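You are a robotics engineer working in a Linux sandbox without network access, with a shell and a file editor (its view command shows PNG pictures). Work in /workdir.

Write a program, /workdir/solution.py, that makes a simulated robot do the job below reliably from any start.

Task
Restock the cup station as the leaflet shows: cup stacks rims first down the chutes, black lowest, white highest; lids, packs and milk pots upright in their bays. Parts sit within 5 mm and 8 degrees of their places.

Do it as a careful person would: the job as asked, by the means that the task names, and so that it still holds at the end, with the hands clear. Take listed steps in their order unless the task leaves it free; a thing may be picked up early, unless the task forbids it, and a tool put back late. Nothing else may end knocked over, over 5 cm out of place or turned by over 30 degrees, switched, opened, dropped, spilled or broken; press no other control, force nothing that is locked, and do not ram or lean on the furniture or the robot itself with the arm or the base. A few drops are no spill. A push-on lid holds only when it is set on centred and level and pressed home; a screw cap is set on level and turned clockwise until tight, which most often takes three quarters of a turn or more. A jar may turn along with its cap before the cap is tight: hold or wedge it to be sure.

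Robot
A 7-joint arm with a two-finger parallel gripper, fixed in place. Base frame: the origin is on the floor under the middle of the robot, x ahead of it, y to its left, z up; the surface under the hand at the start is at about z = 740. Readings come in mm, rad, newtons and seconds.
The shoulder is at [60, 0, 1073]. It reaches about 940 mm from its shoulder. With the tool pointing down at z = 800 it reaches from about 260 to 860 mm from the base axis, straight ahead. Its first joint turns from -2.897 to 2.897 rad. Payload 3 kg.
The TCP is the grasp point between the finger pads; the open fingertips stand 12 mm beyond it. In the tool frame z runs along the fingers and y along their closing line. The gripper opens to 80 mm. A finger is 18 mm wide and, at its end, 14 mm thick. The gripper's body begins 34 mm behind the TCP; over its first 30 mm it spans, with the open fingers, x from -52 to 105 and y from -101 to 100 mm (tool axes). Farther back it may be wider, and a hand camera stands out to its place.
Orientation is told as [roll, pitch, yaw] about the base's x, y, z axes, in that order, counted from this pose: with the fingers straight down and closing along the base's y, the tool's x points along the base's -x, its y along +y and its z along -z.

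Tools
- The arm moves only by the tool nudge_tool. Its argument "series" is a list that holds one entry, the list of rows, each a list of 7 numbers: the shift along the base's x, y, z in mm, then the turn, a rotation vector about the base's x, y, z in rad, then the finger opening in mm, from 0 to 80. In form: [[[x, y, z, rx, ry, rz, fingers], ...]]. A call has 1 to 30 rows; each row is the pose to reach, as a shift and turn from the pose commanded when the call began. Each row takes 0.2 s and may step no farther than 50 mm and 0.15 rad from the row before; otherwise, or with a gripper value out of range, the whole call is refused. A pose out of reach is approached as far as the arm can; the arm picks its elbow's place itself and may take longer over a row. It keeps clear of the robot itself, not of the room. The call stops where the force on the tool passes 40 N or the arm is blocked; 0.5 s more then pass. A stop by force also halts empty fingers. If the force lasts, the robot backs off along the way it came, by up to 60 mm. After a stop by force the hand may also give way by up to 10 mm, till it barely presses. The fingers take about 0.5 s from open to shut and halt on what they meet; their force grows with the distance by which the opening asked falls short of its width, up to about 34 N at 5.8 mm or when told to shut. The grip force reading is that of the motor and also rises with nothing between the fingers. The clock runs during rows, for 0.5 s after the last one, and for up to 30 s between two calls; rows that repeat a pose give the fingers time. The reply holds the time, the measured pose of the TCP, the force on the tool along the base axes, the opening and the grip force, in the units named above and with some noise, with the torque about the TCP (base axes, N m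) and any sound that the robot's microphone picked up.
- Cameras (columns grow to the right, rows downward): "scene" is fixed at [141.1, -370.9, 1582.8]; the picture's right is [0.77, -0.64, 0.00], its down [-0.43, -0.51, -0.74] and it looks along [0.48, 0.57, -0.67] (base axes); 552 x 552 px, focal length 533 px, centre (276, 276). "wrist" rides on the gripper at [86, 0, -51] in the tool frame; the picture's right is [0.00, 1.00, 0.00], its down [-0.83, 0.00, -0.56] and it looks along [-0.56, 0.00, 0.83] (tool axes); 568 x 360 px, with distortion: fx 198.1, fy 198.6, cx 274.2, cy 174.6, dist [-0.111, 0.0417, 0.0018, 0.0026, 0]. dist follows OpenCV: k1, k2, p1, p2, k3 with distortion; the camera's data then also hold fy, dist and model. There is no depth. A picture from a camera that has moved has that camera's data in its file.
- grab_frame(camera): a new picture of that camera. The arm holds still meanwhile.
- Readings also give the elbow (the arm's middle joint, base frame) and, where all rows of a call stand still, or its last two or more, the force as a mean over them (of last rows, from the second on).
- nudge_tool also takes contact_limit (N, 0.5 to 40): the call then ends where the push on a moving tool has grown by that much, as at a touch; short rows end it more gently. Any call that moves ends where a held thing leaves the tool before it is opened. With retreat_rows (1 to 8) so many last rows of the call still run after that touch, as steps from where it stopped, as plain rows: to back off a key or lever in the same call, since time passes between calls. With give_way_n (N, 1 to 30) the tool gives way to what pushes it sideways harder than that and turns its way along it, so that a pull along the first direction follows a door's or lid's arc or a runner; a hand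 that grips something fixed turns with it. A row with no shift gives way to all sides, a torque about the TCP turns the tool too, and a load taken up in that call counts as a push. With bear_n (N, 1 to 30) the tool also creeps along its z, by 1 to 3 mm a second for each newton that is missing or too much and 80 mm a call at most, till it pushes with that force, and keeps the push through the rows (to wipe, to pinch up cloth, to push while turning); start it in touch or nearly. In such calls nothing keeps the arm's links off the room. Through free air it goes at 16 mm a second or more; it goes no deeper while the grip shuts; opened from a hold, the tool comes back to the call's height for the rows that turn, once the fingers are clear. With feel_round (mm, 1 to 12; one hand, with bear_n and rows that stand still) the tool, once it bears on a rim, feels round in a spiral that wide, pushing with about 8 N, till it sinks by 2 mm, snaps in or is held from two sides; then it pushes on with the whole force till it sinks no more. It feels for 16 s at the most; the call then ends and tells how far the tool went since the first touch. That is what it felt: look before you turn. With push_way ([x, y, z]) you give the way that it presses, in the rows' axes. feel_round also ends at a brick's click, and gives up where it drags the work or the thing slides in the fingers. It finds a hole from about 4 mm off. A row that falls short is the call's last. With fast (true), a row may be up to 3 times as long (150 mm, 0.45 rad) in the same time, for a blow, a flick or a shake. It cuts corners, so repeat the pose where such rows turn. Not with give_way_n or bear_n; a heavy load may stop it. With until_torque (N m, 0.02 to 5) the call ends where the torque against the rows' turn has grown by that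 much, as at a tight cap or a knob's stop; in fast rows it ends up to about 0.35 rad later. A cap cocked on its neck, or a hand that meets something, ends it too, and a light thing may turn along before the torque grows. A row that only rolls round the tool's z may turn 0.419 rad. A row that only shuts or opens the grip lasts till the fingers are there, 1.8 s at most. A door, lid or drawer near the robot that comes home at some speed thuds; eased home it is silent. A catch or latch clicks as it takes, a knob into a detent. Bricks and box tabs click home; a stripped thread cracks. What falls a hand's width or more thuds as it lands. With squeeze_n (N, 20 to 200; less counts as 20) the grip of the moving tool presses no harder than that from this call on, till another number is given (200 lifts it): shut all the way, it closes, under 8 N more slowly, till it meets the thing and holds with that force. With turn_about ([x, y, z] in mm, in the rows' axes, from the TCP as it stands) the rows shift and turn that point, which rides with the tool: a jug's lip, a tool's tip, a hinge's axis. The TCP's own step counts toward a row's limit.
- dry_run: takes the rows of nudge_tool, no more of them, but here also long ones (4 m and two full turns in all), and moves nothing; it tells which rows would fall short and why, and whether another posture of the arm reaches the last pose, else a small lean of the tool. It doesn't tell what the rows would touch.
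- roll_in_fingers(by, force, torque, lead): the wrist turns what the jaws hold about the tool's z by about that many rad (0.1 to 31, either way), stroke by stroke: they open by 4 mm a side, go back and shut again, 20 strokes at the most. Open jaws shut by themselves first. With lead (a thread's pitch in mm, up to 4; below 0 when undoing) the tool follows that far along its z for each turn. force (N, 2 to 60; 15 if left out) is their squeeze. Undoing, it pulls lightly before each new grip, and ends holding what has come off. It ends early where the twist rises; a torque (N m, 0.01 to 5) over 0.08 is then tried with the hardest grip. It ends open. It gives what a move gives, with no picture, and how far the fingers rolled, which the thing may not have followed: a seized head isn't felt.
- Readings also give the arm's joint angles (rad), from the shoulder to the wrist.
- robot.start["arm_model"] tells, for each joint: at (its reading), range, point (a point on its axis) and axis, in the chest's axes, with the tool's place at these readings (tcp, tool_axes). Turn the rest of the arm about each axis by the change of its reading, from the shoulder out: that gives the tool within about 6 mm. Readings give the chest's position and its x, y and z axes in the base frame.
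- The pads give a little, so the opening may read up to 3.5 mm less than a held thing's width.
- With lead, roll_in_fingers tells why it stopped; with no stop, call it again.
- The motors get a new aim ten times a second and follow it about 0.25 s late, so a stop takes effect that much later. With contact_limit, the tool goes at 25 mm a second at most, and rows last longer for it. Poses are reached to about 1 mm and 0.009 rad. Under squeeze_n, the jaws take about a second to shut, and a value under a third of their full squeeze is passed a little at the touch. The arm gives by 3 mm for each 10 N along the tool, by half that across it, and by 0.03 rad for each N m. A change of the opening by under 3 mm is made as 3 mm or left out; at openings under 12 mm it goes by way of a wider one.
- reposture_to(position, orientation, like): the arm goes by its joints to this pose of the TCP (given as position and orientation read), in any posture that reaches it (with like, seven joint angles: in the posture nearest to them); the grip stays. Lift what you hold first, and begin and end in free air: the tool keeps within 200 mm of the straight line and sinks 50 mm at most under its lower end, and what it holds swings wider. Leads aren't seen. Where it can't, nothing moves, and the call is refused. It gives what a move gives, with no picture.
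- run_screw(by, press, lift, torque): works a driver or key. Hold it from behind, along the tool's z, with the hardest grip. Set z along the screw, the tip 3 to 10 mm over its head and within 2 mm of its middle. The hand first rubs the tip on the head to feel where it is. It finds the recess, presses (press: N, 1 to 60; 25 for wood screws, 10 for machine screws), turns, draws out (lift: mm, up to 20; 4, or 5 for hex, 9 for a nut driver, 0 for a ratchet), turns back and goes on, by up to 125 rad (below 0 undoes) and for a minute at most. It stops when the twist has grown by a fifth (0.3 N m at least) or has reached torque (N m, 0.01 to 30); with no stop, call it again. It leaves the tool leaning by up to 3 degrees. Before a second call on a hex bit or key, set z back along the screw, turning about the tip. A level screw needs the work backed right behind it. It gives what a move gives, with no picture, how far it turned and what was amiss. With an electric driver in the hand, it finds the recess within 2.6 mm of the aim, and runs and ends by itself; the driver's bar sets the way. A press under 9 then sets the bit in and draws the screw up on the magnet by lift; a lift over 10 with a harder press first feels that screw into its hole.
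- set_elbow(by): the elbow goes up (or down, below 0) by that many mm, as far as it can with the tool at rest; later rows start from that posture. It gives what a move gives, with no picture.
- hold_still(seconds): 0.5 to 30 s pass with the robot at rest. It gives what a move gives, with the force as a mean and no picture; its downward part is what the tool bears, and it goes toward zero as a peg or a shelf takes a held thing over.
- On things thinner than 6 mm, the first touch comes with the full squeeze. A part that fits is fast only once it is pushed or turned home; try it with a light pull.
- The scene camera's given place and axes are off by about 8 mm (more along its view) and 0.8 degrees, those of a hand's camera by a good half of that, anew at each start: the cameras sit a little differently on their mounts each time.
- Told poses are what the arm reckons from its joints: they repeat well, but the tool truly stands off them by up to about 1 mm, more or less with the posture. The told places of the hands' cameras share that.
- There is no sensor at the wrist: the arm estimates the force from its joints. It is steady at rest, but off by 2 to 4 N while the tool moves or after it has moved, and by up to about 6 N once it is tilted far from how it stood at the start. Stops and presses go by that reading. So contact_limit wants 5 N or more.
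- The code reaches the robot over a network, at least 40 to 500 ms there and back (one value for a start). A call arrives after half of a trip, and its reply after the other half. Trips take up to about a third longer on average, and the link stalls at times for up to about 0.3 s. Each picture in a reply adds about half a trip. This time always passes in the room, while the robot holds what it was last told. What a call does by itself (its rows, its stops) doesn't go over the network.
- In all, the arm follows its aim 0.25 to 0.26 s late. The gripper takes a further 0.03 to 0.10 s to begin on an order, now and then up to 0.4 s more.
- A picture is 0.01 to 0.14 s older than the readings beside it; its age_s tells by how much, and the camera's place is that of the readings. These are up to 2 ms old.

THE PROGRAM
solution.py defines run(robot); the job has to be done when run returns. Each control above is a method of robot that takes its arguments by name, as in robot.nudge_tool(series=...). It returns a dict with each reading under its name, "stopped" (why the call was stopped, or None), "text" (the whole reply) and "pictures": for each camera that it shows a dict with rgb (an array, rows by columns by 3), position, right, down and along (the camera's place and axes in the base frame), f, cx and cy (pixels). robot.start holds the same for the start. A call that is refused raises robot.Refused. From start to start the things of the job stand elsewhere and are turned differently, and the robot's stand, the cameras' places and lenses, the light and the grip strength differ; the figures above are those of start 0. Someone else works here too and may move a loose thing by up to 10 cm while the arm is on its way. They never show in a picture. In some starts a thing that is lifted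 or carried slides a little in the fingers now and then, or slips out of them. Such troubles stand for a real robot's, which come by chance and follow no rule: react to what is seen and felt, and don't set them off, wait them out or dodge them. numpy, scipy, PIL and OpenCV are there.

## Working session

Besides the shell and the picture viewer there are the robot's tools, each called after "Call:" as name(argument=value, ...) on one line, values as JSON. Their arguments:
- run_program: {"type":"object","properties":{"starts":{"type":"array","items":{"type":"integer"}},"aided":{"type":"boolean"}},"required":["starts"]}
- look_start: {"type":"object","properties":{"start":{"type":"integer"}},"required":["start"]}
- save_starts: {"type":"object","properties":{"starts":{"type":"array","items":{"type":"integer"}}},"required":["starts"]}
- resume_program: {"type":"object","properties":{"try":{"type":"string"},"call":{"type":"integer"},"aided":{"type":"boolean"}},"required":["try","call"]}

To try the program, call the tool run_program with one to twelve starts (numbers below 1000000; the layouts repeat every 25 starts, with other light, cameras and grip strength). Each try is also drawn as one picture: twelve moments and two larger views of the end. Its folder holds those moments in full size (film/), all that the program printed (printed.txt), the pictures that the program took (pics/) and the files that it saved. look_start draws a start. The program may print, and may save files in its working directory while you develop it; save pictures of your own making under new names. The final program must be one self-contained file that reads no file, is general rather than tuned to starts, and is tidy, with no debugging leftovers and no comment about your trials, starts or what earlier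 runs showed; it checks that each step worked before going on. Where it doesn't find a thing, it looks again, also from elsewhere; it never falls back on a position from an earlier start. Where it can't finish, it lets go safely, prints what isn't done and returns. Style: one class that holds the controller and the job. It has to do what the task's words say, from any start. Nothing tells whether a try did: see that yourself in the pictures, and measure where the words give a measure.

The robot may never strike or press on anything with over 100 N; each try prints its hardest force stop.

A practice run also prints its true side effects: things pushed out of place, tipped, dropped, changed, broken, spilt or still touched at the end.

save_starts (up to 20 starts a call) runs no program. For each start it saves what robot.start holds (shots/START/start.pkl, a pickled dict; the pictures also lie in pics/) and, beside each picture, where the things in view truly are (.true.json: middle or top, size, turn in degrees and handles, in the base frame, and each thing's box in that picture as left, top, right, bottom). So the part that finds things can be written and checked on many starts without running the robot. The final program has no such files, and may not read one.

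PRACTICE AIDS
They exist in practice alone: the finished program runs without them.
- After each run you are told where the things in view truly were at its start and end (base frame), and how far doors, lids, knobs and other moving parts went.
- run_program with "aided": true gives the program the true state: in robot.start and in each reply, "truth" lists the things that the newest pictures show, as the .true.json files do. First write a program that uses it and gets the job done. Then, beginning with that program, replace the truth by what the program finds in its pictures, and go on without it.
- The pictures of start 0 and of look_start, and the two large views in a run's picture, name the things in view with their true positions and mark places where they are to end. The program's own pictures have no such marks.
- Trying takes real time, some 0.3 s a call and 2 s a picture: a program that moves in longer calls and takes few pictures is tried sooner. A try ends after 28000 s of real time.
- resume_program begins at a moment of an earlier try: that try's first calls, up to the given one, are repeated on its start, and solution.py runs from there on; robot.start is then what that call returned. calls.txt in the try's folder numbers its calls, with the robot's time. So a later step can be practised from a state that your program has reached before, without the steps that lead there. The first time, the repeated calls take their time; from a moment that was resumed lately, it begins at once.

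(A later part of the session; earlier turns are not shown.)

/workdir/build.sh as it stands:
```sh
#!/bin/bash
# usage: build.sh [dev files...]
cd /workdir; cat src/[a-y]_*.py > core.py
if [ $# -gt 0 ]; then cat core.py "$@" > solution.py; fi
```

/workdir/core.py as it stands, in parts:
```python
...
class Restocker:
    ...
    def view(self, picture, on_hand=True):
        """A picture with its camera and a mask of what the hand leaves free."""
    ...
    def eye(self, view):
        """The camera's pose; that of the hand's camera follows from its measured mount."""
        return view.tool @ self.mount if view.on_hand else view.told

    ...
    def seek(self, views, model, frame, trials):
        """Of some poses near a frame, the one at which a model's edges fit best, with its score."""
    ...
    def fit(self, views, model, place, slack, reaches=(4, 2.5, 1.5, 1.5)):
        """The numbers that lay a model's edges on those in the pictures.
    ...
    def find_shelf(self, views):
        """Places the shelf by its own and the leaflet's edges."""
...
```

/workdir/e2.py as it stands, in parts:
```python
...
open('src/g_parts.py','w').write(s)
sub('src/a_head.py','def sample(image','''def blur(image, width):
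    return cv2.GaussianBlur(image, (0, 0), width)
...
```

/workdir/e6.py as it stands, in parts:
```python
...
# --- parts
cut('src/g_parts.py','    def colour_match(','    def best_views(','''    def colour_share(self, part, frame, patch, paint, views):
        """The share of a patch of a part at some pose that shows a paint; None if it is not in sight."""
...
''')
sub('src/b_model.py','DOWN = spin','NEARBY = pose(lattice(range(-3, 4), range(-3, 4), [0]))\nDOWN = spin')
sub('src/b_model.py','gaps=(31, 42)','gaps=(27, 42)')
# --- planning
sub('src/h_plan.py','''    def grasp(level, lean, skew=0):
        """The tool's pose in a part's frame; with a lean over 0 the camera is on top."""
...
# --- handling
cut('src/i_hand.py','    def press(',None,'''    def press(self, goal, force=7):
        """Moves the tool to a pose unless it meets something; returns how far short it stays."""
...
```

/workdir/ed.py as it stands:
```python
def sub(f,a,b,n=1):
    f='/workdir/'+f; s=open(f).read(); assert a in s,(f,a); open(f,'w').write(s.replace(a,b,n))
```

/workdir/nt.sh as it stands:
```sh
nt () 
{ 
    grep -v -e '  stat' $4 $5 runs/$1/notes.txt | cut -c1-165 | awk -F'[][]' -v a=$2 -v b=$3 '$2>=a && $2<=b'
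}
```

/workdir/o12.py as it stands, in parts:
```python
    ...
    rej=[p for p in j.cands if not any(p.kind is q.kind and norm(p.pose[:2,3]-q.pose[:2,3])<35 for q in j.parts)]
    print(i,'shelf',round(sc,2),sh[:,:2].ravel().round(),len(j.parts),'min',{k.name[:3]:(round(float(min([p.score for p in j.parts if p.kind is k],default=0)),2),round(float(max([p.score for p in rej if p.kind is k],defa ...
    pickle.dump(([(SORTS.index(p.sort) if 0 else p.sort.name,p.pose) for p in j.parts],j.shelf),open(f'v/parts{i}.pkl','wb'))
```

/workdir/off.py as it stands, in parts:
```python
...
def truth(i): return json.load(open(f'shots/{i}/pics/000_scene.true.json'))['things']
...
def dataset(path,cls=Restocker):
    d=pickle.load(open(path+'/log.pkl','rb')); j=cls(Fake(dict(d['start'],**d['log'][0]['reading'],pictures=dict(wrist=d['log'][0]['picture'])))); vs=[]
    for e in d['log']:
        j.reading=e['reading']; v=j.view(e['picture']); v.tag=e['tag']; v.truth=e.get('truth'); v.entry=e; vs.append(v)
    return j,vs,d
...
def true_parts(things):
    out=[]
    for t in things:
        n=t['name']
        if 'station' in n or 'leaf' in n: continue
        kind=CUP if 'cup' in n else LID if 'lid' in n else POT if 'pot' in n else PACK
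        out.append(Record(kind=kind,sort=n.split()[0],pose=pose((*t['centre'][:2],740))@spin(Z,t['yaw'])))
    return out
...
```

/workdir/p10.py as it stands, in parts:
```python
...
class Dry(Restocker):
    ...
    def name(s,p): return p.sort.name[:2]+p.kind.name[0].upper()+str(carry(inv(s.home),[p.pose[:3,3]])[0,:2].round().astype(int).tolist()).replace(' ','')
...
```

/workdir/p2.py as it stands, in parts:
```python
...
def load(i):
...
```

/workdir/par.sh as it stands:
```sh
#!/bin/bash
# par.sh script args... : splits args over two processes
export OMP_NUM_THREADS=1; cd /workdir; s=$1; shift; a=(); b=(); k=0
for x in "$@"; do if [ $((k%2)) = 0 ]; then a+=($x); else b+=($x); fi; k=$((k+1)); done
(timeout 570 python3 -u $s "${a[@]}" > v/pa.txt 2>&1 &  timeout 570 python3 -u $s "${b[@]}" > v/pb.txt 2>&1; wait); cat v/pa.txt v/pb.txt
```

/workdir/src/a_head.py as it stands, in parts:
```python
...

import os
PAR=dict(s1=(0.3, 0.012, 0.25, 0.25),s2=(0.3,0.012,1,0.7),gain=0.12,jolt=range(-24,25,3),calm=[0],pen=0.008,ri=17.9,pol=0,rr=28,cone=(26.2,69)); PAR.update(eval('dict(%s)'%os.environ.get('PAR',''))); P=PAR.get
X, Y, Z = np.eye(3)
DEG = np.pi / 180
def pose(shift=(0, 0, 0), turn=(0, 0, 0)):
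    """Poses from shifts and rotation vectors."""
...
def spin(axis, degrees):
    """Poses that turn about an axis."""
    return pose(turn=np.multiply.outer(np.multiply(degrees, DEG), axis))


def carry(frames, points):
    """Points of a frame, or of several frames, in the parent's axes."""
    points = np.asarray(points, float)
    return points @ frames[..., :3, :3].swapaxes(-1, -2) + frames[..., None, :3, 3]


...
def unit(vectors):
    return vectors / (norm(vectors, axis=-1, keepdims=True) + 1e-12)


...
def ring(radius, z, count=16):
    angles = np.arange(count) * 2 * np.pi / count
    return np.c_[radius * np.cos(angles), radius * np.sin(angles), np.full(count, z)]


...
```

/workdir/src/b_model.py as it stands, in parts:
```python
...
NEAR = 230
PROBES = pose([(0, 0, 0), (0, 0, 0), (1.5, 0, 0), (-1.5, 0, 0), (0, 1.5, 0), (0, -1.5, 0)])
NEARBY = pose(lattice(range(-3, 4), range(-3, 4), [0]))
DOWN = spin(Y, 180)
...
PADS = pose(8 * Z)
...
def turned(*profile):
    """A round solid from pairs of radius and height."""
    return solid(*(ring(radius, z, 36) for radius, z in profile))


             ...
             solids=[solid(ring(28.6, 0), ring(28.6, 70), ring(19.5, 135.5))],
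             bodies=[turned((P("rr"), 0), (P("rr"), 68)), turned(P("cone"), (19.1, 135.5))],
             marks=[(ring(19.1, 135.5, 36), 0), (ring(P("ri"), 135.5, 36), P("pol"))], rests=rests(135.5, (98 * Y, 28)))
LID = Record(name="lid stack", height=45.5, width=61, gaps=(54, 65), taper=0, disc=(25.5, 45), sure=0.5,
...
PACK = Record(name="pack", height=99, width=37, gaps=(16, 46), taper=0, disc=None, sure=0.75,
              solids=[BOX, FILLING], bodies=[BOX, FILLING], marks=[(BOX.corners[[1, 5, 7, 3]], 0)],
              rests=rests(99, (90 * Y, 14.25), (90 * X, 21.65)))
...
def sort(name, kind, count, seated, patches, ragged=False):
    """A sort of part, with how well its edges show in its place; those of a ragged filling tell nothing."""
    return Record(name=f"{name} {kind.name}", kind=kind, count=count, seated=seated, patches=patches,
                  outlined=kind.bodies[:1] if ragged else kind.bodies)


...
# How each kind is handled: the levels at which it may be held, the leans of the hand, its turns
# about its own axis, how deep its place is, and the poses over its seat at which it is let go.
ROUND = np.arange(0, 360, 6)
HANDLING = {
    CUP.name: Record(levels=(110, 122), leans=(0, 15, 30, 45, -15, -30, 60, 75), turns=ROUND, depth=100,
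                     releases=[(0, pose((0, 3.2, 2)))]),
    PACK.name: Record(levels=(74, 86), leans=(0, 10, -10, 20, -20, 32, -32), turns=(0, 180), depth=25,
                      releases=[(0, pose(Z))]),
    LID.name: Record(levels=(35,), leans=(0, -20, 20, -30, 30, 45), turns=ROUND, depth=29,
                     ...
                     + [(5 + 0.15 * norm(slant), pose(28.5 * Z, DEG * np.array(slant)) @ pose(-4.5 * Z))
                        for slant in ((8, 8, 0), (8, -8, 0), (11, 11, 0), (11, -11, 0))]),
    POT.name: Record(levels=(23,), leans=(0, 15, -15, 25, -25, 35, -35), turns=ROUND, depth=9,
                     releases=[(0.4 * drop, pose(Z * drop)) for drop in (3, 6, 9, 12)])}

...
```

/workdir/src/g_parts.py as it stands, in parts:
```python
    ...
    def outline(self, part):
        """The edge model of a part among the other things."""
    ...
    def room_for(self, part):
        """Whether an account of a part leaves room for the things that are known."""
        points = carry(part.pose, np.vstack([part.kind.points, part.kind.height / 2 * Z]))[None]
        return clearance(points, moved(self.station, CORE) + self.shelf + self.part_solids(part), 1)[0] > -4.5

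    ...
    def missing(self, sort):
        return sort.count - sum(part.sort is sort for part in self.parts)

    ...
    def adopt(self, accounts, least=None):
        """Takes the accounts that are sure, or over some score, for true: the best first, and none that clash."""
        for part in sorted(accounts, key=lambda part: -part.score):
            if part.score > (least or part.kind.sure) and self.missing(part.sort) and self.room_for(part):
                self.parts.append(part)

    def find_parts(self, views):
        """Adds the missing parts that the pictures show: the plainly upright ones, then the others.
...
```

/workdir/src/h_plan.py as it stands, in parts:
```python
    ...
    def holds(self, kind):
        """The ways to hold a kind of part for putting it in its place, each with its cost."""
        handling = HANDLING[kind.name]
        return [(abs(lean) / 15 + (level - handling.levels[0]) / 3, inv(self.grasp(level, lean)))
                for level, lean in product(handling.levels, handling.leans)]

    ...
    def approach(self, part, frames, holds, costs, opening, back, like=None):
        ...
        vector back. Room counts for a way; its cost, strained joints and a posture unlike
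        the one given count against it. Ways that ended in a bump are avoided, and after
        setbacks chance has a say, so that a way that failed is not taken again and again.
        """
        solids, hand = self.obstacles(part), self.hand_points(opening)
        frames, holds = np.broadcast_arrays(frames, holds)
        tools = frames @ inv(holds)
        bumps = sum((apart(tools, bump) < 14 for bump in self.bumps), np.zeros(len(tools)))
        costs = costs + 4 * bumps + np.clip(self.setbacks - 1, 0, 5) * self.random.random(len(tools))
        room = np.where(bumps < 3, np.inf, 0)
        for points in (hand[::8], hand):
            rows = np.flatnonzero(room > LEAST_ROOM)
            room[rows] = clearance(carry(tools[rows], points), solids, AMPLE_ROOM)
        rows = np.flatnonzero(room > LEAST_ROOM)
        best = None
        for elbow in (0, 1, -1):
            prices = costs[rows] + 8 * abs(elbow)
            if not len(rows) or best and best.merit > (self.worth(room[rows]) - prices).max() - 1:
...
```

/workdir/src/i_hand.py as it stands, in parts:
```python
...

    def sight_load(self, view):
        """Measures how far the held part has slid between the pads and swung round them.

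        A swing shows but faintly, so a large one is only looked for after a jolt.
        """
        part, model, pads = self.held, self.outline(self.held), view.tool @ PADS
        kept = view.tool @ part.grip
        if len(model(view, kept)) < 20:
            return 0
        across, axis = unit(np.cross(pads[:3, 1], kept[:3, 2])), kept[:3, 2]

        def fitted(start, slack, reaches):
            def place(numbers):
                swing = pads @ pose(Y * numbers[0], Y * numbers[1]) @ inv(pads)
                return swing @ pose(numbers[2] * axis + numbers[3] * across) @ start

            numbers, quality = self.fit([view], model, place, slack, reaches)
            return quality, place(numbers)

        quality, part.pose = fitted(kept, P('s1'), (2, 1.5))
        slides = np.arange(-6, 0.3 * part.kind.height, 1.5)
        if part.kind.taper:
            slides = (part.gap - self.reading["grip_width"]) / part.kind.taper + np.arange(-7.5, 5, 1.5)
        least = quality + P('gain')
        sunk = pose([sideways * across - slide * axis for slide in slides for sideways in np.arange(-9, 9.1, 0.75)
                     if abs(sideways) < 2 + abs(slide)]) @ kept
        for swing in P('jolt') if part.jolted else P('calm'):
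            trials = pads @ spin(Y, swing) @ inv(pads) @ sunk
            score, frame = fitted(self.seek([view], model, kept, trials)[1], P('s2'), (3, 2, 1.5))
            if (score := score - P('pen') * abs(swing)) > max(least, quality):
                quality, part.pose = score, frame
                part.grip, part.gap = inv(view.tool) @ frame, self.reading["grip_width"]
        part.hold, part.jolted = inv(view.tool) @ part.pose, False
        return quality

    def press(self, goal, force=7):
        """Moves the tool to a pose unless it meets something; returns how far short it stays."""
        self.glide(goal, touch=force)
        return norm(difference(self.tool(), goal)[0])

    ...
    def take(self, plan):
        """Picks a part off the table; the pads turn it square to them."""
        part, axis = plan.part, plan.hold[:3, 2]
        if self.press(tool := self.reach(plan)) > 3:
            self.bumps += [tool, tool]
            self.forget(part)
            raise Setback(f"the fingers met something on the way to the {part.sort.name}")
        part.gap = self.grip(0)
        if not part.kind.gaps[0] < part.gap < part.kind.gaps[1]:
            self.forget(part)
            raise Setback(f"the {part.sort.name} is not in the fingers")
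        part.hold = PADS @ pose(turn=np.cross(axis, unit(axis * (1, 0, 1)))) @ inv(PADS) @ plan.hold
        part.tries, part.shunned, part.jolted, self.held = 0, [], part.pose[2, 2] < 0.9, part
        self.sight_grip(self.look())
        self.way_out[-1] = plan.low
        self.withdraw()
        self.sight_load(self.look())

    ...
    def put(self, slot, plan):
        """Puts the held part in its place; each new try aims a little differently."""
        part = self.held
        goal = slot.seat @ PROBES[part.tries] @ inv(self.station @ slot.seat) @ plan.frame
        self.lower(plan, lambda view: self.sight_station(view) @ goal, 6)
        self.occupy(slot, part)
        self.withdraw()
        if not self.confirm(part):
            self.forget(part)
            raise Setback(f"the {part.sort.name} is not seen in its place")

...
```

```bash
cd /workdir; python - <<'E'
from ed import sub
s=open('src/i_hand.py').read()
a=s.index('        least = quality + P'); b=s.index('        part.hold, part.jolted = inv(view.tool) @ part.pose, False')
new='''        least = quality + P('gain')
        sunk = pose([sideways * across - slide * axis for slide in slides for sideways in np.arange(-9, 9.1, 0.75)
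                     if abs(sideways) < (0.1 if part.jolted else P('lat') + abs(slide))]) @ kept
        for swings in np.arange(-24, 25).reshape(7, 7) if part.jolted else [P('calm')]:
            trials = ((pads @ spin(Y, swings) @ inv(pads))[:, None] @ sunk).reshape(-1, 4, 4)
            score, frame = fitted(self.seek([view], model, kept, trials)[1], P('s3') if part.jolted else P('s2'), (3, 2, 1.5))
            if (score := score - P('pen') * abs(np.mean(swings))) > max(least, quality):
                quality, part.pose = score, frame
                part.grip, part.gap = inv(view.tool) @ frame, self.reading["grip_width"]
'''
open('src/i_hand.py','w').write(s[:a]+new+s[b:])
sub('src/a_head.py','pol=0,rr=28,cone=(26.2,69)','pol=-1,rr=28,cone=(25.6,70),lat=2,s3=(0.3,0.02,1,0.1)')
E
./build.sh; export OMP_NUM_THREADS=1; for p in "" "s1=(0.3,0.012,0.25,0.05)" "s1=(0.3,0.012,0.25,0.05),lat=0.8" "s1=(0.3,0.012,0.25,0.05),lat=0.8,s2=(0.3,0.02,1,0.2)" "s1=(0.3,0.012,0.25,0.05),lat=0.8,s2=(0.3,0.02,1,0.2),cone=(25.4,70.3)"; do echo $p; PAR=$p python w12.py; done; V=3 PAR="s1=(0.3,0.012,0.25,0.05),lat=0.8" python w12.py
```

```text
plain 231 mean [-0.33  0.43  0.06 -0.12] sd [1.45 0.66 1.05 0.64] over3 13 over5 4 side>2.5 0
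bumped 87 mean [-1.33  0.37 -0.78 -0.79] sd [3.46 1.52 1.17 1.45] over3 20 over5 12 side>2.5 12
s1=(0.3,0.012,0.25,0.05)
plain 231 mean [-0.32  0.43  0.02 -0.12] sd [1.43 0.64 0.98 0.63] over3 11 over5 4 side>2.5 0
bumped 87 mean [-0.34  0.23 -0.98 -0.38] sd [2.33 0.92 0.84 0.98] over3 19 over5 5 side>2.5 1
s1=(0.3,0.012,0.25,0.05),lat=0.8
plain 231 mean [-0.35  0.42  0.03 -0.12] sd [1.43 0.64 0.99 0.63] over3 11 over5 4 side>2.5 0
bumped 87 mean [-0.33  0.23 -0.98 -0.37] sd [2.32 0.92 0.84 0.98] over3 19 over5 5 side>2.5 1
s1=(0.3,0.012,0.25,0.05),lat=0.8,s2=(0.3,0.02,1,0.2)
plain 231 mean [-0.29  0.43  0.07 -0.09] sd [1.59 0.64 1.02 0.68] over3 12 over5 6 side>2.5 0
bumped 87 mean [-2.53  0.83 -0.39 -1.29] sd [4.63 2.05 1.61 1.92] over3 30 over5 18 side>2.5 9
s1=(0.3,0.012,0.25,0.05),lat=0.8,s2=(0.3,0.02,1,0.2),cone=(25.4,70.3)
plain 231 mean [-0.17  0.43  0.   -0.06] sd [1.65 0.63 0.98 0.71] over3 16 over5 6 side>2.5 0
bumped 87 mean [-3.04  1.12 -0.37 -1.5 ] sd [5.09 2.39 1.57 2.08] over3 34 over5 27 side>2.5 14
013_start7 75 black le39 77(0,1,-1,-0|0.7) 78(0,0,-1,-0|0.8) 79(1,1,-1,-0|0.8) 80*(1,1,-1,0|0.8) 81*(2,0,-1,1|0.8) 82*(1,0,-2,0|0.8)
016_start32 38 black le40 40(-3,-1,6,-1|0.7) 41(-4,-0,1,-2|0.8) 42*(1,-2,0,0|0.7) 43*(0,-1,-0,0|0.8) 44*(0,-1,-0,-0|0.8) 45*(0,-1,-0,-1|0.7)
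013_start9 51 black le59 54(-7,-1,0,-2|0.9) 55(-6,-1,-0,-2|1.0) 56(-6,-0,-0,-2|0.9) 57(-6,-1,-0,-3|0.9)
014_start2 160 brown le60 162(1,-0,4,1|0.5) 163(-0,0,4,-0|0.5)
016_start32 31 white le15 33(-2,-1,2,0|0.5) 34(-3,-0,2,-1|0.7)
016_start32 55 brown le47 57(-4,0,1,-1|0.8) 58(-4,1,1,-1|0.8)
018_start35 45 brown le48 47(-3,2,-1,-1|0.7) 48(-2,2,-1,-1|0.8) 49(-2,2,-0,-1|0.7) 50(-2,2,-1,-0|0.8) 51*(-4,1,-0,-2|0.8) 52*(-2,1,0,-1|0.8)
018_start42 38 black le47 40(-3,1,-1,-1|0.8) 41(-4,1,-2,-2|0.8) 42*(-3,1,-1,-2|0.8) 43*(-3,1,-1,-2|0.8) 44*(-4,0,-0,-2|0.7) 45*(-5,-1,-1,-2|0.7)
plain 231 mean [-0.35  0.42  0.03 -0.12] sd [1.43 0.64 0.99 0.63] over3 11 over5 4 side>2.5 0
bumped 87 mean [-0.33  0.23 -0.98 -0.37] sd [2.32 0.92 0.84 0.98] over3 19 over5 5 side>2.5 1
```

```bash
cd /workdir; python - <<'E'
from ed import sub
sub('src/a_head.py','s1=(0.3, 0.012, 0.25, 0.25)','s1=(0.3, 0.012, 0.25, 0.05)')
sub('src/a_head.py','lat=2','lat=0.8')
E
./build.sh; export OMP_NUM_THREADS=1; KIND=pack V=1.6 python w12.py | cut -c1-170; . nt.sh; nt 018_start41 64 70;  nt 018_start41 82 92; nt 018_start25 77 86
```

```text
014_start2 176 stirr le-9 178(-1,-1,2,-1|0.6) 179(-0,-2,-0,1|0.8)
014_start2 219 sugar le-0 221(-2,-1,1,1|0.8) 222(-1,-1,1,-1|0.8)
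016_start31 73 coffe le-10 75(-1,-1,1,-0|0.8) 76(-0,-2,1,-1|0.6)
016_start34 94 stirr le-11 96(-2,-1,1,-1|0.7) 97(-1,-1,1,1|0.7)
016_start34 136 sugar le-1 138(-1,-2,2,-1|0.9) 139(-1,-1,1,-1|0.8)
018_start25 75 stirr le-30 77(4,1,0,-0|0.4) 78(4,0,-1,-0|0.3) 79*(4,0,-0,-0|0.5) 80*(4,0,-1,-0|0.3) 81*(4,-0,-0,-0|0.4) 82*(3,0,-1,-0|0.3)
018_start41 80 coffe le-10 82(-1,-0,1,-1|0.7) 83(-1,-1,1,-1|0.6) 84*(-2,-0,0,-1|0.7) 85*(-1,-0,1,-1|0.6) 86*(-2,-0,1,-1|0.7) 87*(-2,-0,0,-1|0.6)
018_start42 81 stirr le-10 83(-0,0,0,-1|0.7) 84(1,-1,-1,1|0.8) 85*(1,0,-1,-1|0.7) 86*(1,-0,-1,1|0.8) 87*(1,-0,-1,0|0.7) 88*(2,-0,-1,0|0.8)
016_start32 121 sugar le-0 123(-0,1,-0,-0|0.7) 124(-3,2,3,-0|0.7)
016_start34 85 stirr le-10 87(-1,-1,-0,-1|0.8) 88(-1,-0,0,-0|0.8) 89*(-1,-1,-0,-0|0.8) 90*(-1,-2,1,-1|0.8)
plain 241 mean [-0.26 -0.44  0.15 -0.14] sd [0.73 0.55 0.65 0.42] over3 3 over5 0 side>2.5 0
bumped 48 mean [-0.05 -0.45  0.52 -0.26] sd [1.44 0.51 1.2  0.41] over3 4 over5 0 side>2.5 0
[64]   width 35.2
[66]   load 0.78 [ 0.4  0.   0.1  0.  -0.5  0. ] 35.2
[66] PUT [6] room 12.0 q [ 0.9  0.3  0.   2.   0.2  0.9 -1.6]
[67]   load 0.77 [0.4 0.3 0.1 0.  0.4 0. ] 35.2
[68]   load 0.79 [ 0.4  0.3  0.  -0.   0.4  0. ] 35.2
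[68]   STOP stopped in row 5: the force on the tool changed by as much as was aske [0.5, -0.6, 0.3] [-86.  38. 160.]
[68] SETBACK the stirrer pack met something on its way down
[68] PUT [6] room 12.0 q [ 0.9  0.3  0.   2.   0.2  0.9 -1.6]
[69]   load 0.73 [ 0.4  0.3  0.1 -0.   0.4  0. ] 35.2
[70]   load 0.79 [ 0.4  0.3  0.  -0.   0.3  0. ] 35.2
[82]   load 0.78 [ 0.5 -0.2  0.2  0.  -0.4  0. ] 35.2
[82] PUT [8] room 12.0 q [ 0.7  0.3 -0.   2.  -0.2  0.9  1.6]
[83]   load 0.76 [ 0.5 -0.   0.2  0.   0.4 -0. ] 35.2
[84]   load 0.63 [ 0.5  0.   0.2 -0.   0.3 -0. ] 35.2
[84]   STOP stopped in row 5: the force on the tool changed by as much as was aske [-0.4, 0.0, 0.4] [ 86.  38. 161.]
[84] SETBACK the coffee pack met something on its way down
[84] PUT [8] room 12.0 q [ 0.7  0.3 -0.   2.  -0.2  0.9  1.6]
[85]   load 0.78 [ 0.5 -0.   0.2  0.   0.3 -0. ] 35.2
[86]   load 0.63 [ 0.5 -0.   0.2  0.   0.2  0. ] 35.2
[86]   STOP stopped in row 5: the force on the tool changed by as much as was aske [0.0, 0.0, 1.3] [ 87.  38. 161.]
[86] SETBACK the coffee pack met something on its way down
[86] PUT [8] room 12.0 q [ 0.7  0.3 -0.   2.  -0.2  0.9  1.6]
[87]   load 0.75 [ 0.5 -0.   0.2  0.   0.2 -0. ] 35.2
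[88]   load 0.66 [ 0.5 -0.   0.2  0.   0.3 -0. ] 35.2
[88]   STOP stopped in row 6: the force on the tool changed by as much as was aske [-0.2, -1.1, 1.0] [ 87.  39. 161.]
[88] SETBACK the coffee pack met something on its way down
[88] SET DOWN
[89]   load 0.84 [ 0.7  0.1  1.6  0.  -1.  -0. ] 35.2
[90]   load 0.84 [ 0.7  0.1  1.8  0.  -1.2 -0. ] 35.2
[90]   at [-380.   48.   -1.]
[77]   load 0.53 [ 2.8 -0.1 -1.7  0.   0.2  0. ] 35.0
[77] PUT [7] room 12.0 q [ 0.5  0.   0.   2.3  0.8  0.7 -1.7]
[78]   load 0.44 [ 2.8  0.  -1.7  0.   0.1  0. ] 35.0
[79]   load 0.33 [ 2.8  0.1 -1.7  0.   0.2  0. ] 35.0
[79]   STOP stopped in row 5: the force on the tool changed by as much as was aske [-0.7, 0.0, 1.9] [-48.  38. 160.]
[79] SETBACK the stirrer pack met something on its way down
[79] PUT [7] room 12.0 q [ 0.5  0.   0.   2.3  0.8  0.7 -1.7]
[80]   load 0.46 [ 2.8  0.  -1.7  0.   0.2  0. ] 35.0
[81]   load 0.33 [ 2.8  0.1 -1.7  0.   0.1  0. ] 35.0
[81]   STOP stopped in row 5: the force on the tool changed by as much as was aske [0.2, -1.9, 1.6] [-48.  38. 159.]
[81] SETBACK the stirrer pack met something on its way down
[81] PUT [7] room 10.16 q [ 0.5  0.2  0.   2.   0.7  0.8 -1.6]
[82]   load 0.43 [ 2.8  0.1 -1.8  0.  -0.4  0. ] 35.0
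[83]   load 0.33 [ 2.8  0.1 -1.7  0.   0.1  0. ] 35.0
[83]   STOP stopped in row 5: the force on the tool changed by as much as was aske [1.6, -0.9, 2.9] [-47.  38. 160.]
[83] SETBACK the stirrer pack met something on its way down
[83] SET DOWN
[84]   load 0.6 [ 2.9  0.4 -1.6 -0.  -2.6  0. ] 35.0
[85]   load 0.6 [ 2.9  0.5 -1.6 -0.  -2.7  0. ] 35.0
[85]   STOP stopped in row 11: the force on the tool changed by as much as was ask [1.6, 0.2, 2.4] [502. -61.  82.]
[85]   at [501. -60.   1.]
```

```bash
cd /workdir; python - <<'E'
from ed import sub
s=open('src/i_hand.py').read()
a=s.index('    def sight_load'); b=s.index('    def press')
new='''    def sight_load(self, view):
        """Measures how far the held part has moved between the pads.

        A slide across them and a swing round them look much alike. The part is
        taken to have swung if it was jolted, and else to have slid.
        """
        part, model, pads = self.held, self.outline(self.held), view.tool @ PADS
        kept = view.tool @ part.grip
        if len(model(view, kept)) < 20:
            return 0
        across, axis = unit(np.cross(pads[:3, 1], kept[:3, 2])), kept[:3, 2]

        def fitted(start, slack, reaches):
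            def place(numbers):
                swing = pads @ pose(Y * numbers[0], Y * numbers[1]) @ inv(pads)
                return swing @ pose(numbers[2] * axis + numbers[3] * across) @ start

            numbers, quality = self.fit([view], model, place, slack, reaches)
            return quality, place(numbers)

        quality, part.pose = fitted(kept, (0.3, 0.012, 0.25, 0.05), (2, 1.5))
        slides = np.arange(-6, 0.3 * part.kind.height, 1.5)
        if part.kind.taper:
            slides = (part.gap - self.reading["grip_width"]) / part.kind.taper + np.arange(-7.5, 5, 1.5)
        sunk = pose([side * across - slide * axis for slide, side in product(slides, np.arange(-9, 9.1, 0.75))
                     if abs(side) < (0.1 if part.jolted else 0.8 + abs(slide))]) @ kept
        least, slack = quality + 0.12, (0.3, 0.02, 1, 0.1) if part.jolted else (0.3, 0.012, 1, 0.7)
        for swings in np.arange(-24, 25).reshape(7, 7) if part.jolted else [[0]]:
            trials = ((pads @ spin(Y, swings) @ inv(pads))[:, None] @ sunk).reshape(-1, 4, 4)
            score, frame = fitted(self.seek([view], model, kept, trials)[1], slack, (3, 2, 1.5))
            if (score := score - abs(np.mean(swings)) / 125) > max(least, quality):
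                quality, part.pose = score, frame
                part.grip, part.gap = inv(view.tool) @ frame, self.reading["grip_width"]
        part.hold, part.jolted = inv(view.tool) @ part.pose, False
        return quality

'''
open('src/i_hand.py','w').write(s[:a]+new+s[b:])
sub('src/b_model.py','(ring(P("ri"), 135.5, 36), P("pol"))','(ring(17.9, 135.5, 36), -1)')
sub('src/b_model.py','turned((P("rr"), 0), (P("rr"), 68)), turned(P("cone"), (19.1, 135.5))','turned((28, 0), (28, 68)), turned((25.6, 70), (19.1, 135.5))')
s=open('src/a_head.py').read(); a=s.index('import os\n'); b=s.index('X, Y, Z = np.eye(3)'); open('src/a_head.py','w').write(s[:a]+s[b:])
sub('src/b_model.py','PROBES = pose([(0, 0, 0), (0, 0, 0), (1.5, 0, 0), (-1.5, 0, 0), (0, 1.5, 0), (0, -1.5, 0)])\n','')
sub('src/b_model.py','''# about its own axis, how deep its place is, and the poses over its seat at which it is let go.
ROUND = np.arange(0, 360, 6)
''','''# about its own axis, how deep its place is, the poses over its seat at which it is let go, and
# the offsets at which it is tried one after the other.
ROUND = np.arange(0, 360, 6)
PROBES = ((0, 0), (1.5, 0), (-1.5, 0), (0, 1.5), (0, -1.5))
''')
sub('src/b_model.py','releases=[(0, pose((0, 3.2, 2)))]),','releases=[(0, pose((0, 4, 2)))], probes=((0, 0), (0, 3), (0, -3), (2, 1), (-2, 1))),')
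sub('src/b_model.py','releases=[(0, pose(Z))]),','releases=[(0, pose(Z))], probes=PROBES),')
sub('src/b_model.py','(11, 11, 0), (11, -11, 0))]),','(11, 11, 0), (11, -11, 0))], probes=PROBES),')
sub('src/b_model.py','for drop in (3, 6, 9, 12)])}','for drop in (3, 6, 9, 12)], probes=PROBES)}')
sub('src/i_hand.py','goal = slot.seat @ PROBES[part.tries] @ inv','probe = pose((*HANDLING[part.kind.name].probes[part.tries], 0))\n        goal = slot.seat @ probe @ inv')
sub('src/i_hand.py','self.bumps += [tool, tool]','self.bumps += 3 * [tool]')
sub('src/h_plan.py','costs + 4 * bumps +','costs + 2 * bumps +')
sub('src/h_plan.py','np.where(bumps < 3,','np.where(bumps < 5,')
sub('src/h_plan.py','return [(abs(lean) / 15 + (level','return [(abs(lean) / 15 + 4 * (lean > 35) + (level')
E
./build.sh; export OMP_NUM_THREADS=1; python w12.py; KIND=pack python w12.py;KIND=lid python w12.py; . nt.sh; nt 018_start39 188 340 -e '  load' | grep -v unseen
```

```text
plain 231 mean [-0.35  0.42  0.03 -0.12] sd [1.43 0.64 0.99 0.63] over3 11 over5 4 side>2.5 0
bumped 87 mean [-0.33  0.23 -0.98 -0.37] sd [2.32 0.92 0.84 0.98] over3 19 over5 5 side>2.5 1
plain 241 mean [-0.26 -0.44  0.15 -0.14] sd [0.73 0.55 0.65 0.42] over3 3 over5 0 side>2.5 0
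bumped 48 mean [-0.05 -0.45  0.52 -0.26] sd [1.44 0.51 1.2  0.41] over3 4 over5 0 side>2.5 0
plain 109 mean [-0.23 -0.49  0.58 -0.09] sd [0.87 0.57 1.34 0.86] over3 0 over5 0 side>2.5 0
[189] TAKE milk pot [-151. -168.    0.] room 12.0 level 23.0 skew/lean/roll [  0. -15.   0.] q [ 1.4 -0.1 -0.4  2.6 -0.4  0.4  0.9]
[191]   width 36.8
[192]   STOP stopped in row 4: the held thing left the tool; the commanded pose is  [-1.4, 1.1, -0.6] [-150. -169.   81.]
[192] SETBACK the milk pot slipped out of the fingers
[195] FOUND 17 []
[216] FOUND 18 []
[224] FOUND 18 []
[224] TAKE milk pot [-307. -172.    0.] room 12.0 level 23.0 skew/lean/roll [  0. -15.   0.] q [ 1.2  0.3 -0.   2.2 -0.2  0.4  0.5]
[226]   width 37.0
[228] PUT [15] room 7.5 q [ 1.1 -0.1 -0.3  2.7 -0.3  0.3  0.5]
[231] TAKE milk pot [  22. -160.    0.] room 12.0 level 23.0 skew/lean/roll [ 0. 35.  0.] q [ 0.9 -0.1  0.   2.6 -0.8  0.9 -0.8]
[233]   width 36.6
[235] PUT [16] room 11.95 q [ 0.5 -0.2 -0.   2.7 -1.4  0.4 -1.2]
[239] TAKE milk pot [ 124. -202.    0.] room 12.0 level 23.0 skew/lean/roll [ 0. 25.  0.] q [ 0.5 -0.4 -0.   2.9  0.1  1.1  0.2]
[241]   width 37.0
[243] PUT [17] room 4.84 q [ 0.8 -0.1  0.   2.6 -0.7  0.7 -1.1]
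[246] RESCUE milk pot [-145. -131.   15.] room 5.2 level 23.0 skew/lean/roll [  0.  53. -12.] q [-0.8  0.4  1.4  2.7 -1.2  0.1  0.1]
[248]   width 36.2
[250] SET DOWN
[252]   STOP stopped in row 12: the force on the tool changed by as much as was ask [-2.6, -0.4, 1.1] [-322. -174.   31.]
[252]   at [-320. -168.   -0.]
[255] FOUND 18 [('milk pot', [-317.0, -170.0, 0.0], 0.68, 1.0)]
[263] FOUND 18 []
[271] FOUND 18 []
[271] TAKE milk pot [-317. -170.    0.] room 12.0 level 23.0 skew/lean/roll [0. 0. 0.] q [ 1.2  0.4 -0.   1.9 -0.   0.8 -0.1]
[273]   width 0.0
[273] SETBACK the milk pot is not in the fingers
[276] FOUND 18 [('milk pot', [-229.0, -190.0, 0.0], 0.83, 1.0)]
[284] FOUND 18 []
[292] FOUND 19 [('black cup stack', [60.0, -376.0, 37.0], 0.36, -0.1)]
[292] TAKE milk pot [-229. -190.    0.] room 12.0 level 23.0 skew/lean/roll [0. 0. 0.] q [ 1.1  0.1 -0.   2.3 -0.   0.7 -0.6]
[294]   width 36.5
[296] PUT [18] room 5.5 q [ 0.6 -0.2  0.   2.7 -0.   0.6 -0.1]
[302] TAKE black cup stack [  60. -376.   37.] room 12.0 level 122.0 skew/lean/roll [ 0. 75.  0.] q [-1.3  1.5  1.7  2.9 -1.   1.5 -1.6]
[303]   faint black cup stack [  60. -376.   37.] 0.11
[303] SETBACK the black cup stack is not seen where it was
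[304] FOUND 18 []
[325] FOUND 18 []
[333] FOUND 18 []
[333] SETBACK a black cup stack is not to be found
[336] SETBACK not done: black cup stack
```

```bash
cd /workdir; sed -i 's/round(sc,2),//' o12.py; cp v/parts10.pkl /tmp/p10.bak; sed -i 's/^    pickle.dump((\[(SORTS.*$//' o12.py; ./par.sh o12.py 1 2 3 5 8 9 13 14 17 20 22 24 2>&1 | sed 's/shelf \[[^]]*\]//' | cut -c1-200
```

```text
1  19 min {'cup': (0.63, 0.29), 'pac': (0.84, 0.0), 'lid': (0.68, 0.45), 'pot': (0.71, 0.17)} err [1.65 0.86] 0.77 0.4 20.7
3  19 min {'cup': (0.51, 0.25), 'pac': (0.76, 0.19), 'lid': (0.69, 0.43), 'pot': (0.92, 0.0)} err [1.66 0.97] 0.74 0.3 21.9
  MISS stirrer pack [[220.3  156.95   0.  ]] [('stirrer pack', np.float64(0.75), np.float64(1.0))]
8  19 min {'cup': (0.57, 0.32), 'pac': (0.89, 0.75), 'lid': (0.65, 0.48), 'pot': (0.84, 0.86)} err [2.25 0.83] 0.98 0.4 40.8
13  19 min {'cup': (0.53, 0.28), 'pac': (0.78, 0.27), 'lid': (0.69, 0.32), 'pot': (0.86, 0.09)} err [2.39 0.84] 1.29 0.3 36.5
17  19 min {'cup': (0.65, 0.27), 'pac': (0.78, 0.26), 'lid': (0.65, 0.42), 'pot': (0.92, 0.0)} err [2.08 0.4 ] 0.83 0.3 27.1
22  19 min {'cup': (0.55, 0.4), 'pac': (0.77, 0.14), 'lid': (0.63, 0.45), 'pot': (0.88, 0.22)} err [1.83 1.87] 0.8 0.4 22.3
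2  19 min {'cup': (0.64, 0.2), 'pac': (0.75, 0.37), 'lid': (0.66, 0.37), 'pot': (0.79, 0.0)} err [2.24 0.7 ] 1.07 0.4 22.5
  MISS sugar pack [[ 506.92 -109.58    0.  ]] [('stirrer pack', 0, np.float64(15.0)), ('white lid stack', np.float64(0.15), np.float64(5.0)), ('milk pot', 0, np.float64(11.0)), ('sugar pack', np.float
5  19 min {'cup': (0.57, 0.25), 'pac': (0.8, 1.04), 'lid': (0.65, 0.33), 'pot': (0.85, 0.0)} err [1.43 1.76] 0.87 0.4 32.2
  MISS stirrer pack [[375.13 257.5    0.  ]] [('stirrer pack', np.float64(0.7), np.float64(1.0))]
9  19 min {'cup': (0.57, 0.22), 'pac': (0.85, 0.7), 'lid': (0.68, 0.36), 'pot': (0.96, 0.87)} err [1.55 0.48] 0.75 0.3 38.0
14  19 min {'cup': (0.6, 0.3), 'pac': (0.77, 0.21), 'lid': (0.64, 0.41), 'pot': (0.87, 0.0)} err [1.91 1.01] 1.06 0.3 19.8
  MISS stirrer pack [[420.1  136.89   0.  ]] [('stirrer pack', np.float64(0.67), np.float64(1.0))]
  MISS coffee pack [[265.48 162.4    0.  ]] [('coffee pack', np.float64(0.4), np.float64(1.0)), ('coffee pack', np.float64(0.92), np.float64(1.0))]
20  19 min {'cup': (0.59, 0.22), 'pac': (0.87, 0.92), 'lid': (0.62, 0.48), 'pot': (0.9, 0.0)} err [3.06 0.63] 1.55 0.3 35.7
  MISS coffee pack [[287.71 189.35   0.  ]] [('coffee pack', np.float64(0.67), np.float64(0.0))]
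24  19 min {'cup': (0.51, 0.18), 'pac': (0.9, 0.67), 'lid': (0.66, 0.58), 'pot': (0.83, 0.22)} err [2.05 0.33] 1.11 0.3 33.2
```

```bash
cd /workdir; cat > o17.py <<'E'
from off import *
cal=pickle.load(open('cal2.pkl','rb'))
class D(Restocker):
    def adopt(s,acc,least=None):
        old=list(s.parts); super().adopt(acc,least); new=[p for p in s.parts if not any(p is o for o in old)]
        if new: print(' adopt',least,[(p.sort.name[:9],carry(inv(s.station),[p.pose[:3,3]])[0].round().tolist(),round(float(p.score),2),round(float(p.pose[2,2]),2)) for p in new if p.kind is PACK])
for i in map(int,sys.argv[1:]):
    j,vs,d=dataset(f'runs/009_start{i}',D); j.mount,j.station=cal[i]; j.find_shelf([vs[k] for k in (1,7,11,13,14)]); print(i); j.find_parts(vs)
    print(' true',[(q.sort,carry(inv(j.station),[q.pose[:3,3]])[0,:2].round().tolist()) for q in true_parts(truth(i)) if q.kind is PACK])
E
./par.sh o17.py 5 20
```

```text
5
 adopt None [('sugar pac', [180.0, -188.0, 0.0], 1.05, 1.0), ('coffee pa', [407.0, -186.0, 0.0], 0.97, 1.0), ('coffee pa', [526.0, 27.0, 0.0], 0.96, 1.0), ('stirrer p', [255.0, 60.0, 0.0], 0.84, 1.0), ('stirrer p', [273.0, 149.0, 0.0], 0.8, 1.0)]
 true [('stirrer', [256.0, 60.0]), ('stirrer', [274.0, 148.0]), ('sugar', [507.0, -110.0]), ('sugar', [180.0, -190.0]), ('coffee', [526.0, 26.0]), ('coffee', [407.0, -187.0])]
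20
 adopt None [('sugar pac', [474.0, -149.0, 0.0], 1.07, 1.0), ('coffee pa', [272.0, -17.0, 0.0], 0.94, 1.0), ('stirrer p', [271.0, 97.0, 0.0], 0.88, 1.0), ('sugar pac', [380.0, 64.0, 0.0], 0.87, 1.0)]
 true [('stirrer', [272.0, 98.0]), ('stirrer', [420.0, 137.0]), ('sugar', [381.0, 66.0]), ('sugar', [475.0, -149.0]), ('coffee', [265.0, 162.0]), ('coffee', [272.0, -16.0])]
```

```bash
cd /workdir; sed -i 's/print(i); j.find_parts(vs)/print(i); j.find_parts(vs); print(len(j.parts),[(p.sort.name[:9],round(float(p.pose[2,2]),2)) for p in j.parts if p.kind is PACK])/' o17.py; ./par.sh o17.py 5 20; ./par.sh o12.py 5 20 | cut -c1-900
```

```text
5
 adopt None [('sugar pac', [180.0, -188.0, 0.0], 1.05, 1.0), ('coffee pa', [407.0, -186.0, 0.0], 0.97, 1.0), ('coffee pa', [526.0, 27.0, 0.0], 0.96, 1.0), ('stirrer p', [255.0, 60.0, 0.0], 0.84, 1.0), ('stirrer p', [273.0, 149.0, 0.0], 0.8, 1.0)]
19 [('sugar pac', 1.0), ('coffee pa', 1.0), ('coffee pa', 1.0), ('stirrer p', 1.0), ('stirrer p', 1.0), ('sugar pac', 1.0)]
 true [('stirrer', [256.0, 60.0]), ('stirrer', [274.0, 148.0]), ('sugar', [507.0, -110.0]), ('sugar', [180.0, -190.0]), ('coffee', [526.0, 26.0]), ('coffee', [407.0, -187.0])]
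20
 adopt None [('sugar pac', [474.0, -149.0, 0.0], 1.07, 1.0), ('coffee pa', [272.0, -17.0, 0.0], 0.94, 1.0), ('stirrer p', [271.0, 97.0, 0.0], 0.88, 1.0), ('sugar pac', [380.0, 64.0, 0.0], 0.87, 1.0)]
19 [('sugar pac', 1.0), ('coffee pa', 1.0), ('stirrer p', 1.0), ('sugar pac', 1.0), ('coffee pa', 1.0), ('stirrer p', 1.0)]
 true [('stirrer', [272.0, 98.0]), ('stirrer', [420.0, 137.0]), ('sugar', [381.0, 66.0]), ('sugar', [475.0, -149.0]), ('coffee', [265.0, 162.0]), ('coffee', [272.0, -16.0])]
  MISS sugar pack [[ 506.92 -109.58    0.  ]] [('stirrer pack', 0, np.float64(15.0)), ('white lid stack', np.float64(0.15), np.float64(5.0)), ('milk pot', 0, np.float64(11.0)), ('sugar pack', np.float64(1.04), np.float64(1.0))]
5 shelf [-227.  135.  231.  157.] 19 min {'cup': (0.57, 0.25), 'pac': (0.8, 1.04), 'lid': (0.65, 0.33), 'pot': (0.85, 0.0)} err [1.43 1.76] 0.87 0.3 26.8
  MISS stirrer pack [[420.1  136.89   0.  ]] [('stirrer pack', np.float64(0.67), np.float64(1.0))]
  MISS coffee pack [[265.48 162.4    0.  ]] [('coffee pack', np.float64(0.4), np.float64(1.0)), ('coffee pack', np.float64(0.92), np.float64(1.0))]
20 shelf [-236.  168.  223.  183.] 19 min {'cup': (0.59, 0.22), 'pac': (0.87, 0.92), 'lid': (0.62, 0.48), 'pot': (0.9, 0.0)} err [3.06 0.63] 1.55 0.3 30.6
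```

```bash
cd /workdir; python - <<'E'
from ed import sub
sub('src/g_parts.py','''            if part.score > (least or part.kind.sure) and self.missing(part.sort) and self.room_for(part):
                self.parts.append(part)''','''            new = self.missing(part.sort) and all(part is not known for known in self.parts)
            if new and part.score > (least or part.kind.sure) and self.room_for(part):
                self.parts.append(part)''')
E
./build.sh devbase.py; ./par.sh o12.py 4 5 6 7 8 9 10 11 12 15 16 18 19 20 21 23 24 2>&1 | sed 's/shelf \[[^]]*\]//' | cut -c1-160
```

```text
4  19 min {'cup': (0.58, 0.4), 'pac': (0.72, 0.19), 'lid': (0.6, 0.27), 'pot': (0.91, 0.0)} err [2.   1.43] 1.25 0.3 47.3
6  19 min {'cup': (0.53, 0.19), 'pac': (0.8, 0.34), 'lid': (0.63, 0.52), 'pot': (0.86, 0.21)} err [3.51 1.45] 1.37 0.3 21.9
8  19 min {'cup': (0.57, 0.32), 'pac': (0.75, 0.21), 'lid': (0.65, 0.48), 'pot': (0.84, 0.0)} err [2.25 0.83] 1.0 0.3 71.4
10  19 min {'cup': (0.54, 0.2), 'pac': (0.69, 0.2), 'lid': (0.54, 0.34), 'pot': (0.76, 0.0)} err [5.1  4.75] 2.19 0.4 72.1
12  19 min {'cup': (0.51, 0.34), 'pac': (0.84, 0.17), 'lid': (0.64, 0.33), 'pot': (0.76, 0.0)} err [2.7  2.39] 1.09 0.3 24.6
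16  19 min {'cup': (0.55, 0.26), 'pac': (0.87, 0.15), 'lid': (0.59, 0.39), 'pot': (0.84, 0.0)} err [2.09 0.99] 0.75 0.4 26.9
19  19 min {'cup': (0.58, 0.19), 'pac': (0.6, 0.25), 'lid': (0.64, 0.42), 'pot': (0.75, 0.22)} err [2.7  0.62] 1.08 0.3 54.6
21  19 min {'cup': (0.51, 0.37), 'pac': (0.71, 0.3), 'lid': (0.65, 0.4), 'pot': (0.82, 0.0)} err [1.61 0.73] 0.83 0.3 61.2
24  19 min {'cup': (0.51, 0.18), 'pac': (0.67, 0.22), 'lid': (0.66, 0.58), 'pot': (0.83, 0.22)} err [2.05 0.92] 1.05 0.3 48.3
5  19 min {'cup': (0.57, 0.25), 'pac': (0.8, 0.23), 'lid': (0.65, 0.33), 'pot': (0.85, 0.0)} err [1.43 1.76] 0.84 0.3 31.4
7  19 min {'cup': (0.67, 0.31), 'pac': (0.88, 0.25), 'lid': (0.72, 0.45), 'pot': (0.94, 0.0)} err [1.39 0.7 ] 0.91 0.4 22.2
9  19 min {'cup': (0.57, 0.22), 'pac': (0.76, 0.16), 'lid': (0.68, 0.36), 'pot': (0.87, 0.0)} err [1.55 0.64] 0.75 0.3 41.8
11  19 min {'cup': (0.52, 0.23), 'pac': (0.79, 0.22), 'lid': (0.68, 0.42), 'pot': (0.95, 0.14)} err [1.97 0.36] 0.74 0.3 24.8
15  19 min {'cup': (0.53, 0.23), 'pac': (0.76, 0.2), 'lid': (0.74, 0.35), 'pot': (0.92, 0.0)} err [1.56 0.84] 0.73 0.4 23.0
18  19 min {'cup': (0.51, 0.23), 'pac': (0.76, 0.06), 'lid': (0.64, 0.41), 'pot': (0.82, 0.0)} err [2.07 1.34] 1.09 0.4 51.2
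20  19 min {'cup': (0.59, 0.22), 'pac': (0.87, 0.17), 'lid': (0.62, 0.48), 'pot': (0.9, 0.0)} err [3.06 0.63] 1.52 0.3 44.0
23  19 min {'cup': (0.63, 0.33), 'pac': (0.89, 0.35), 'lid': (0.76, 0.37), 'pot': (0.97, 0.0)} err [1.95 0.96] 0.76 0.3 30.8
```

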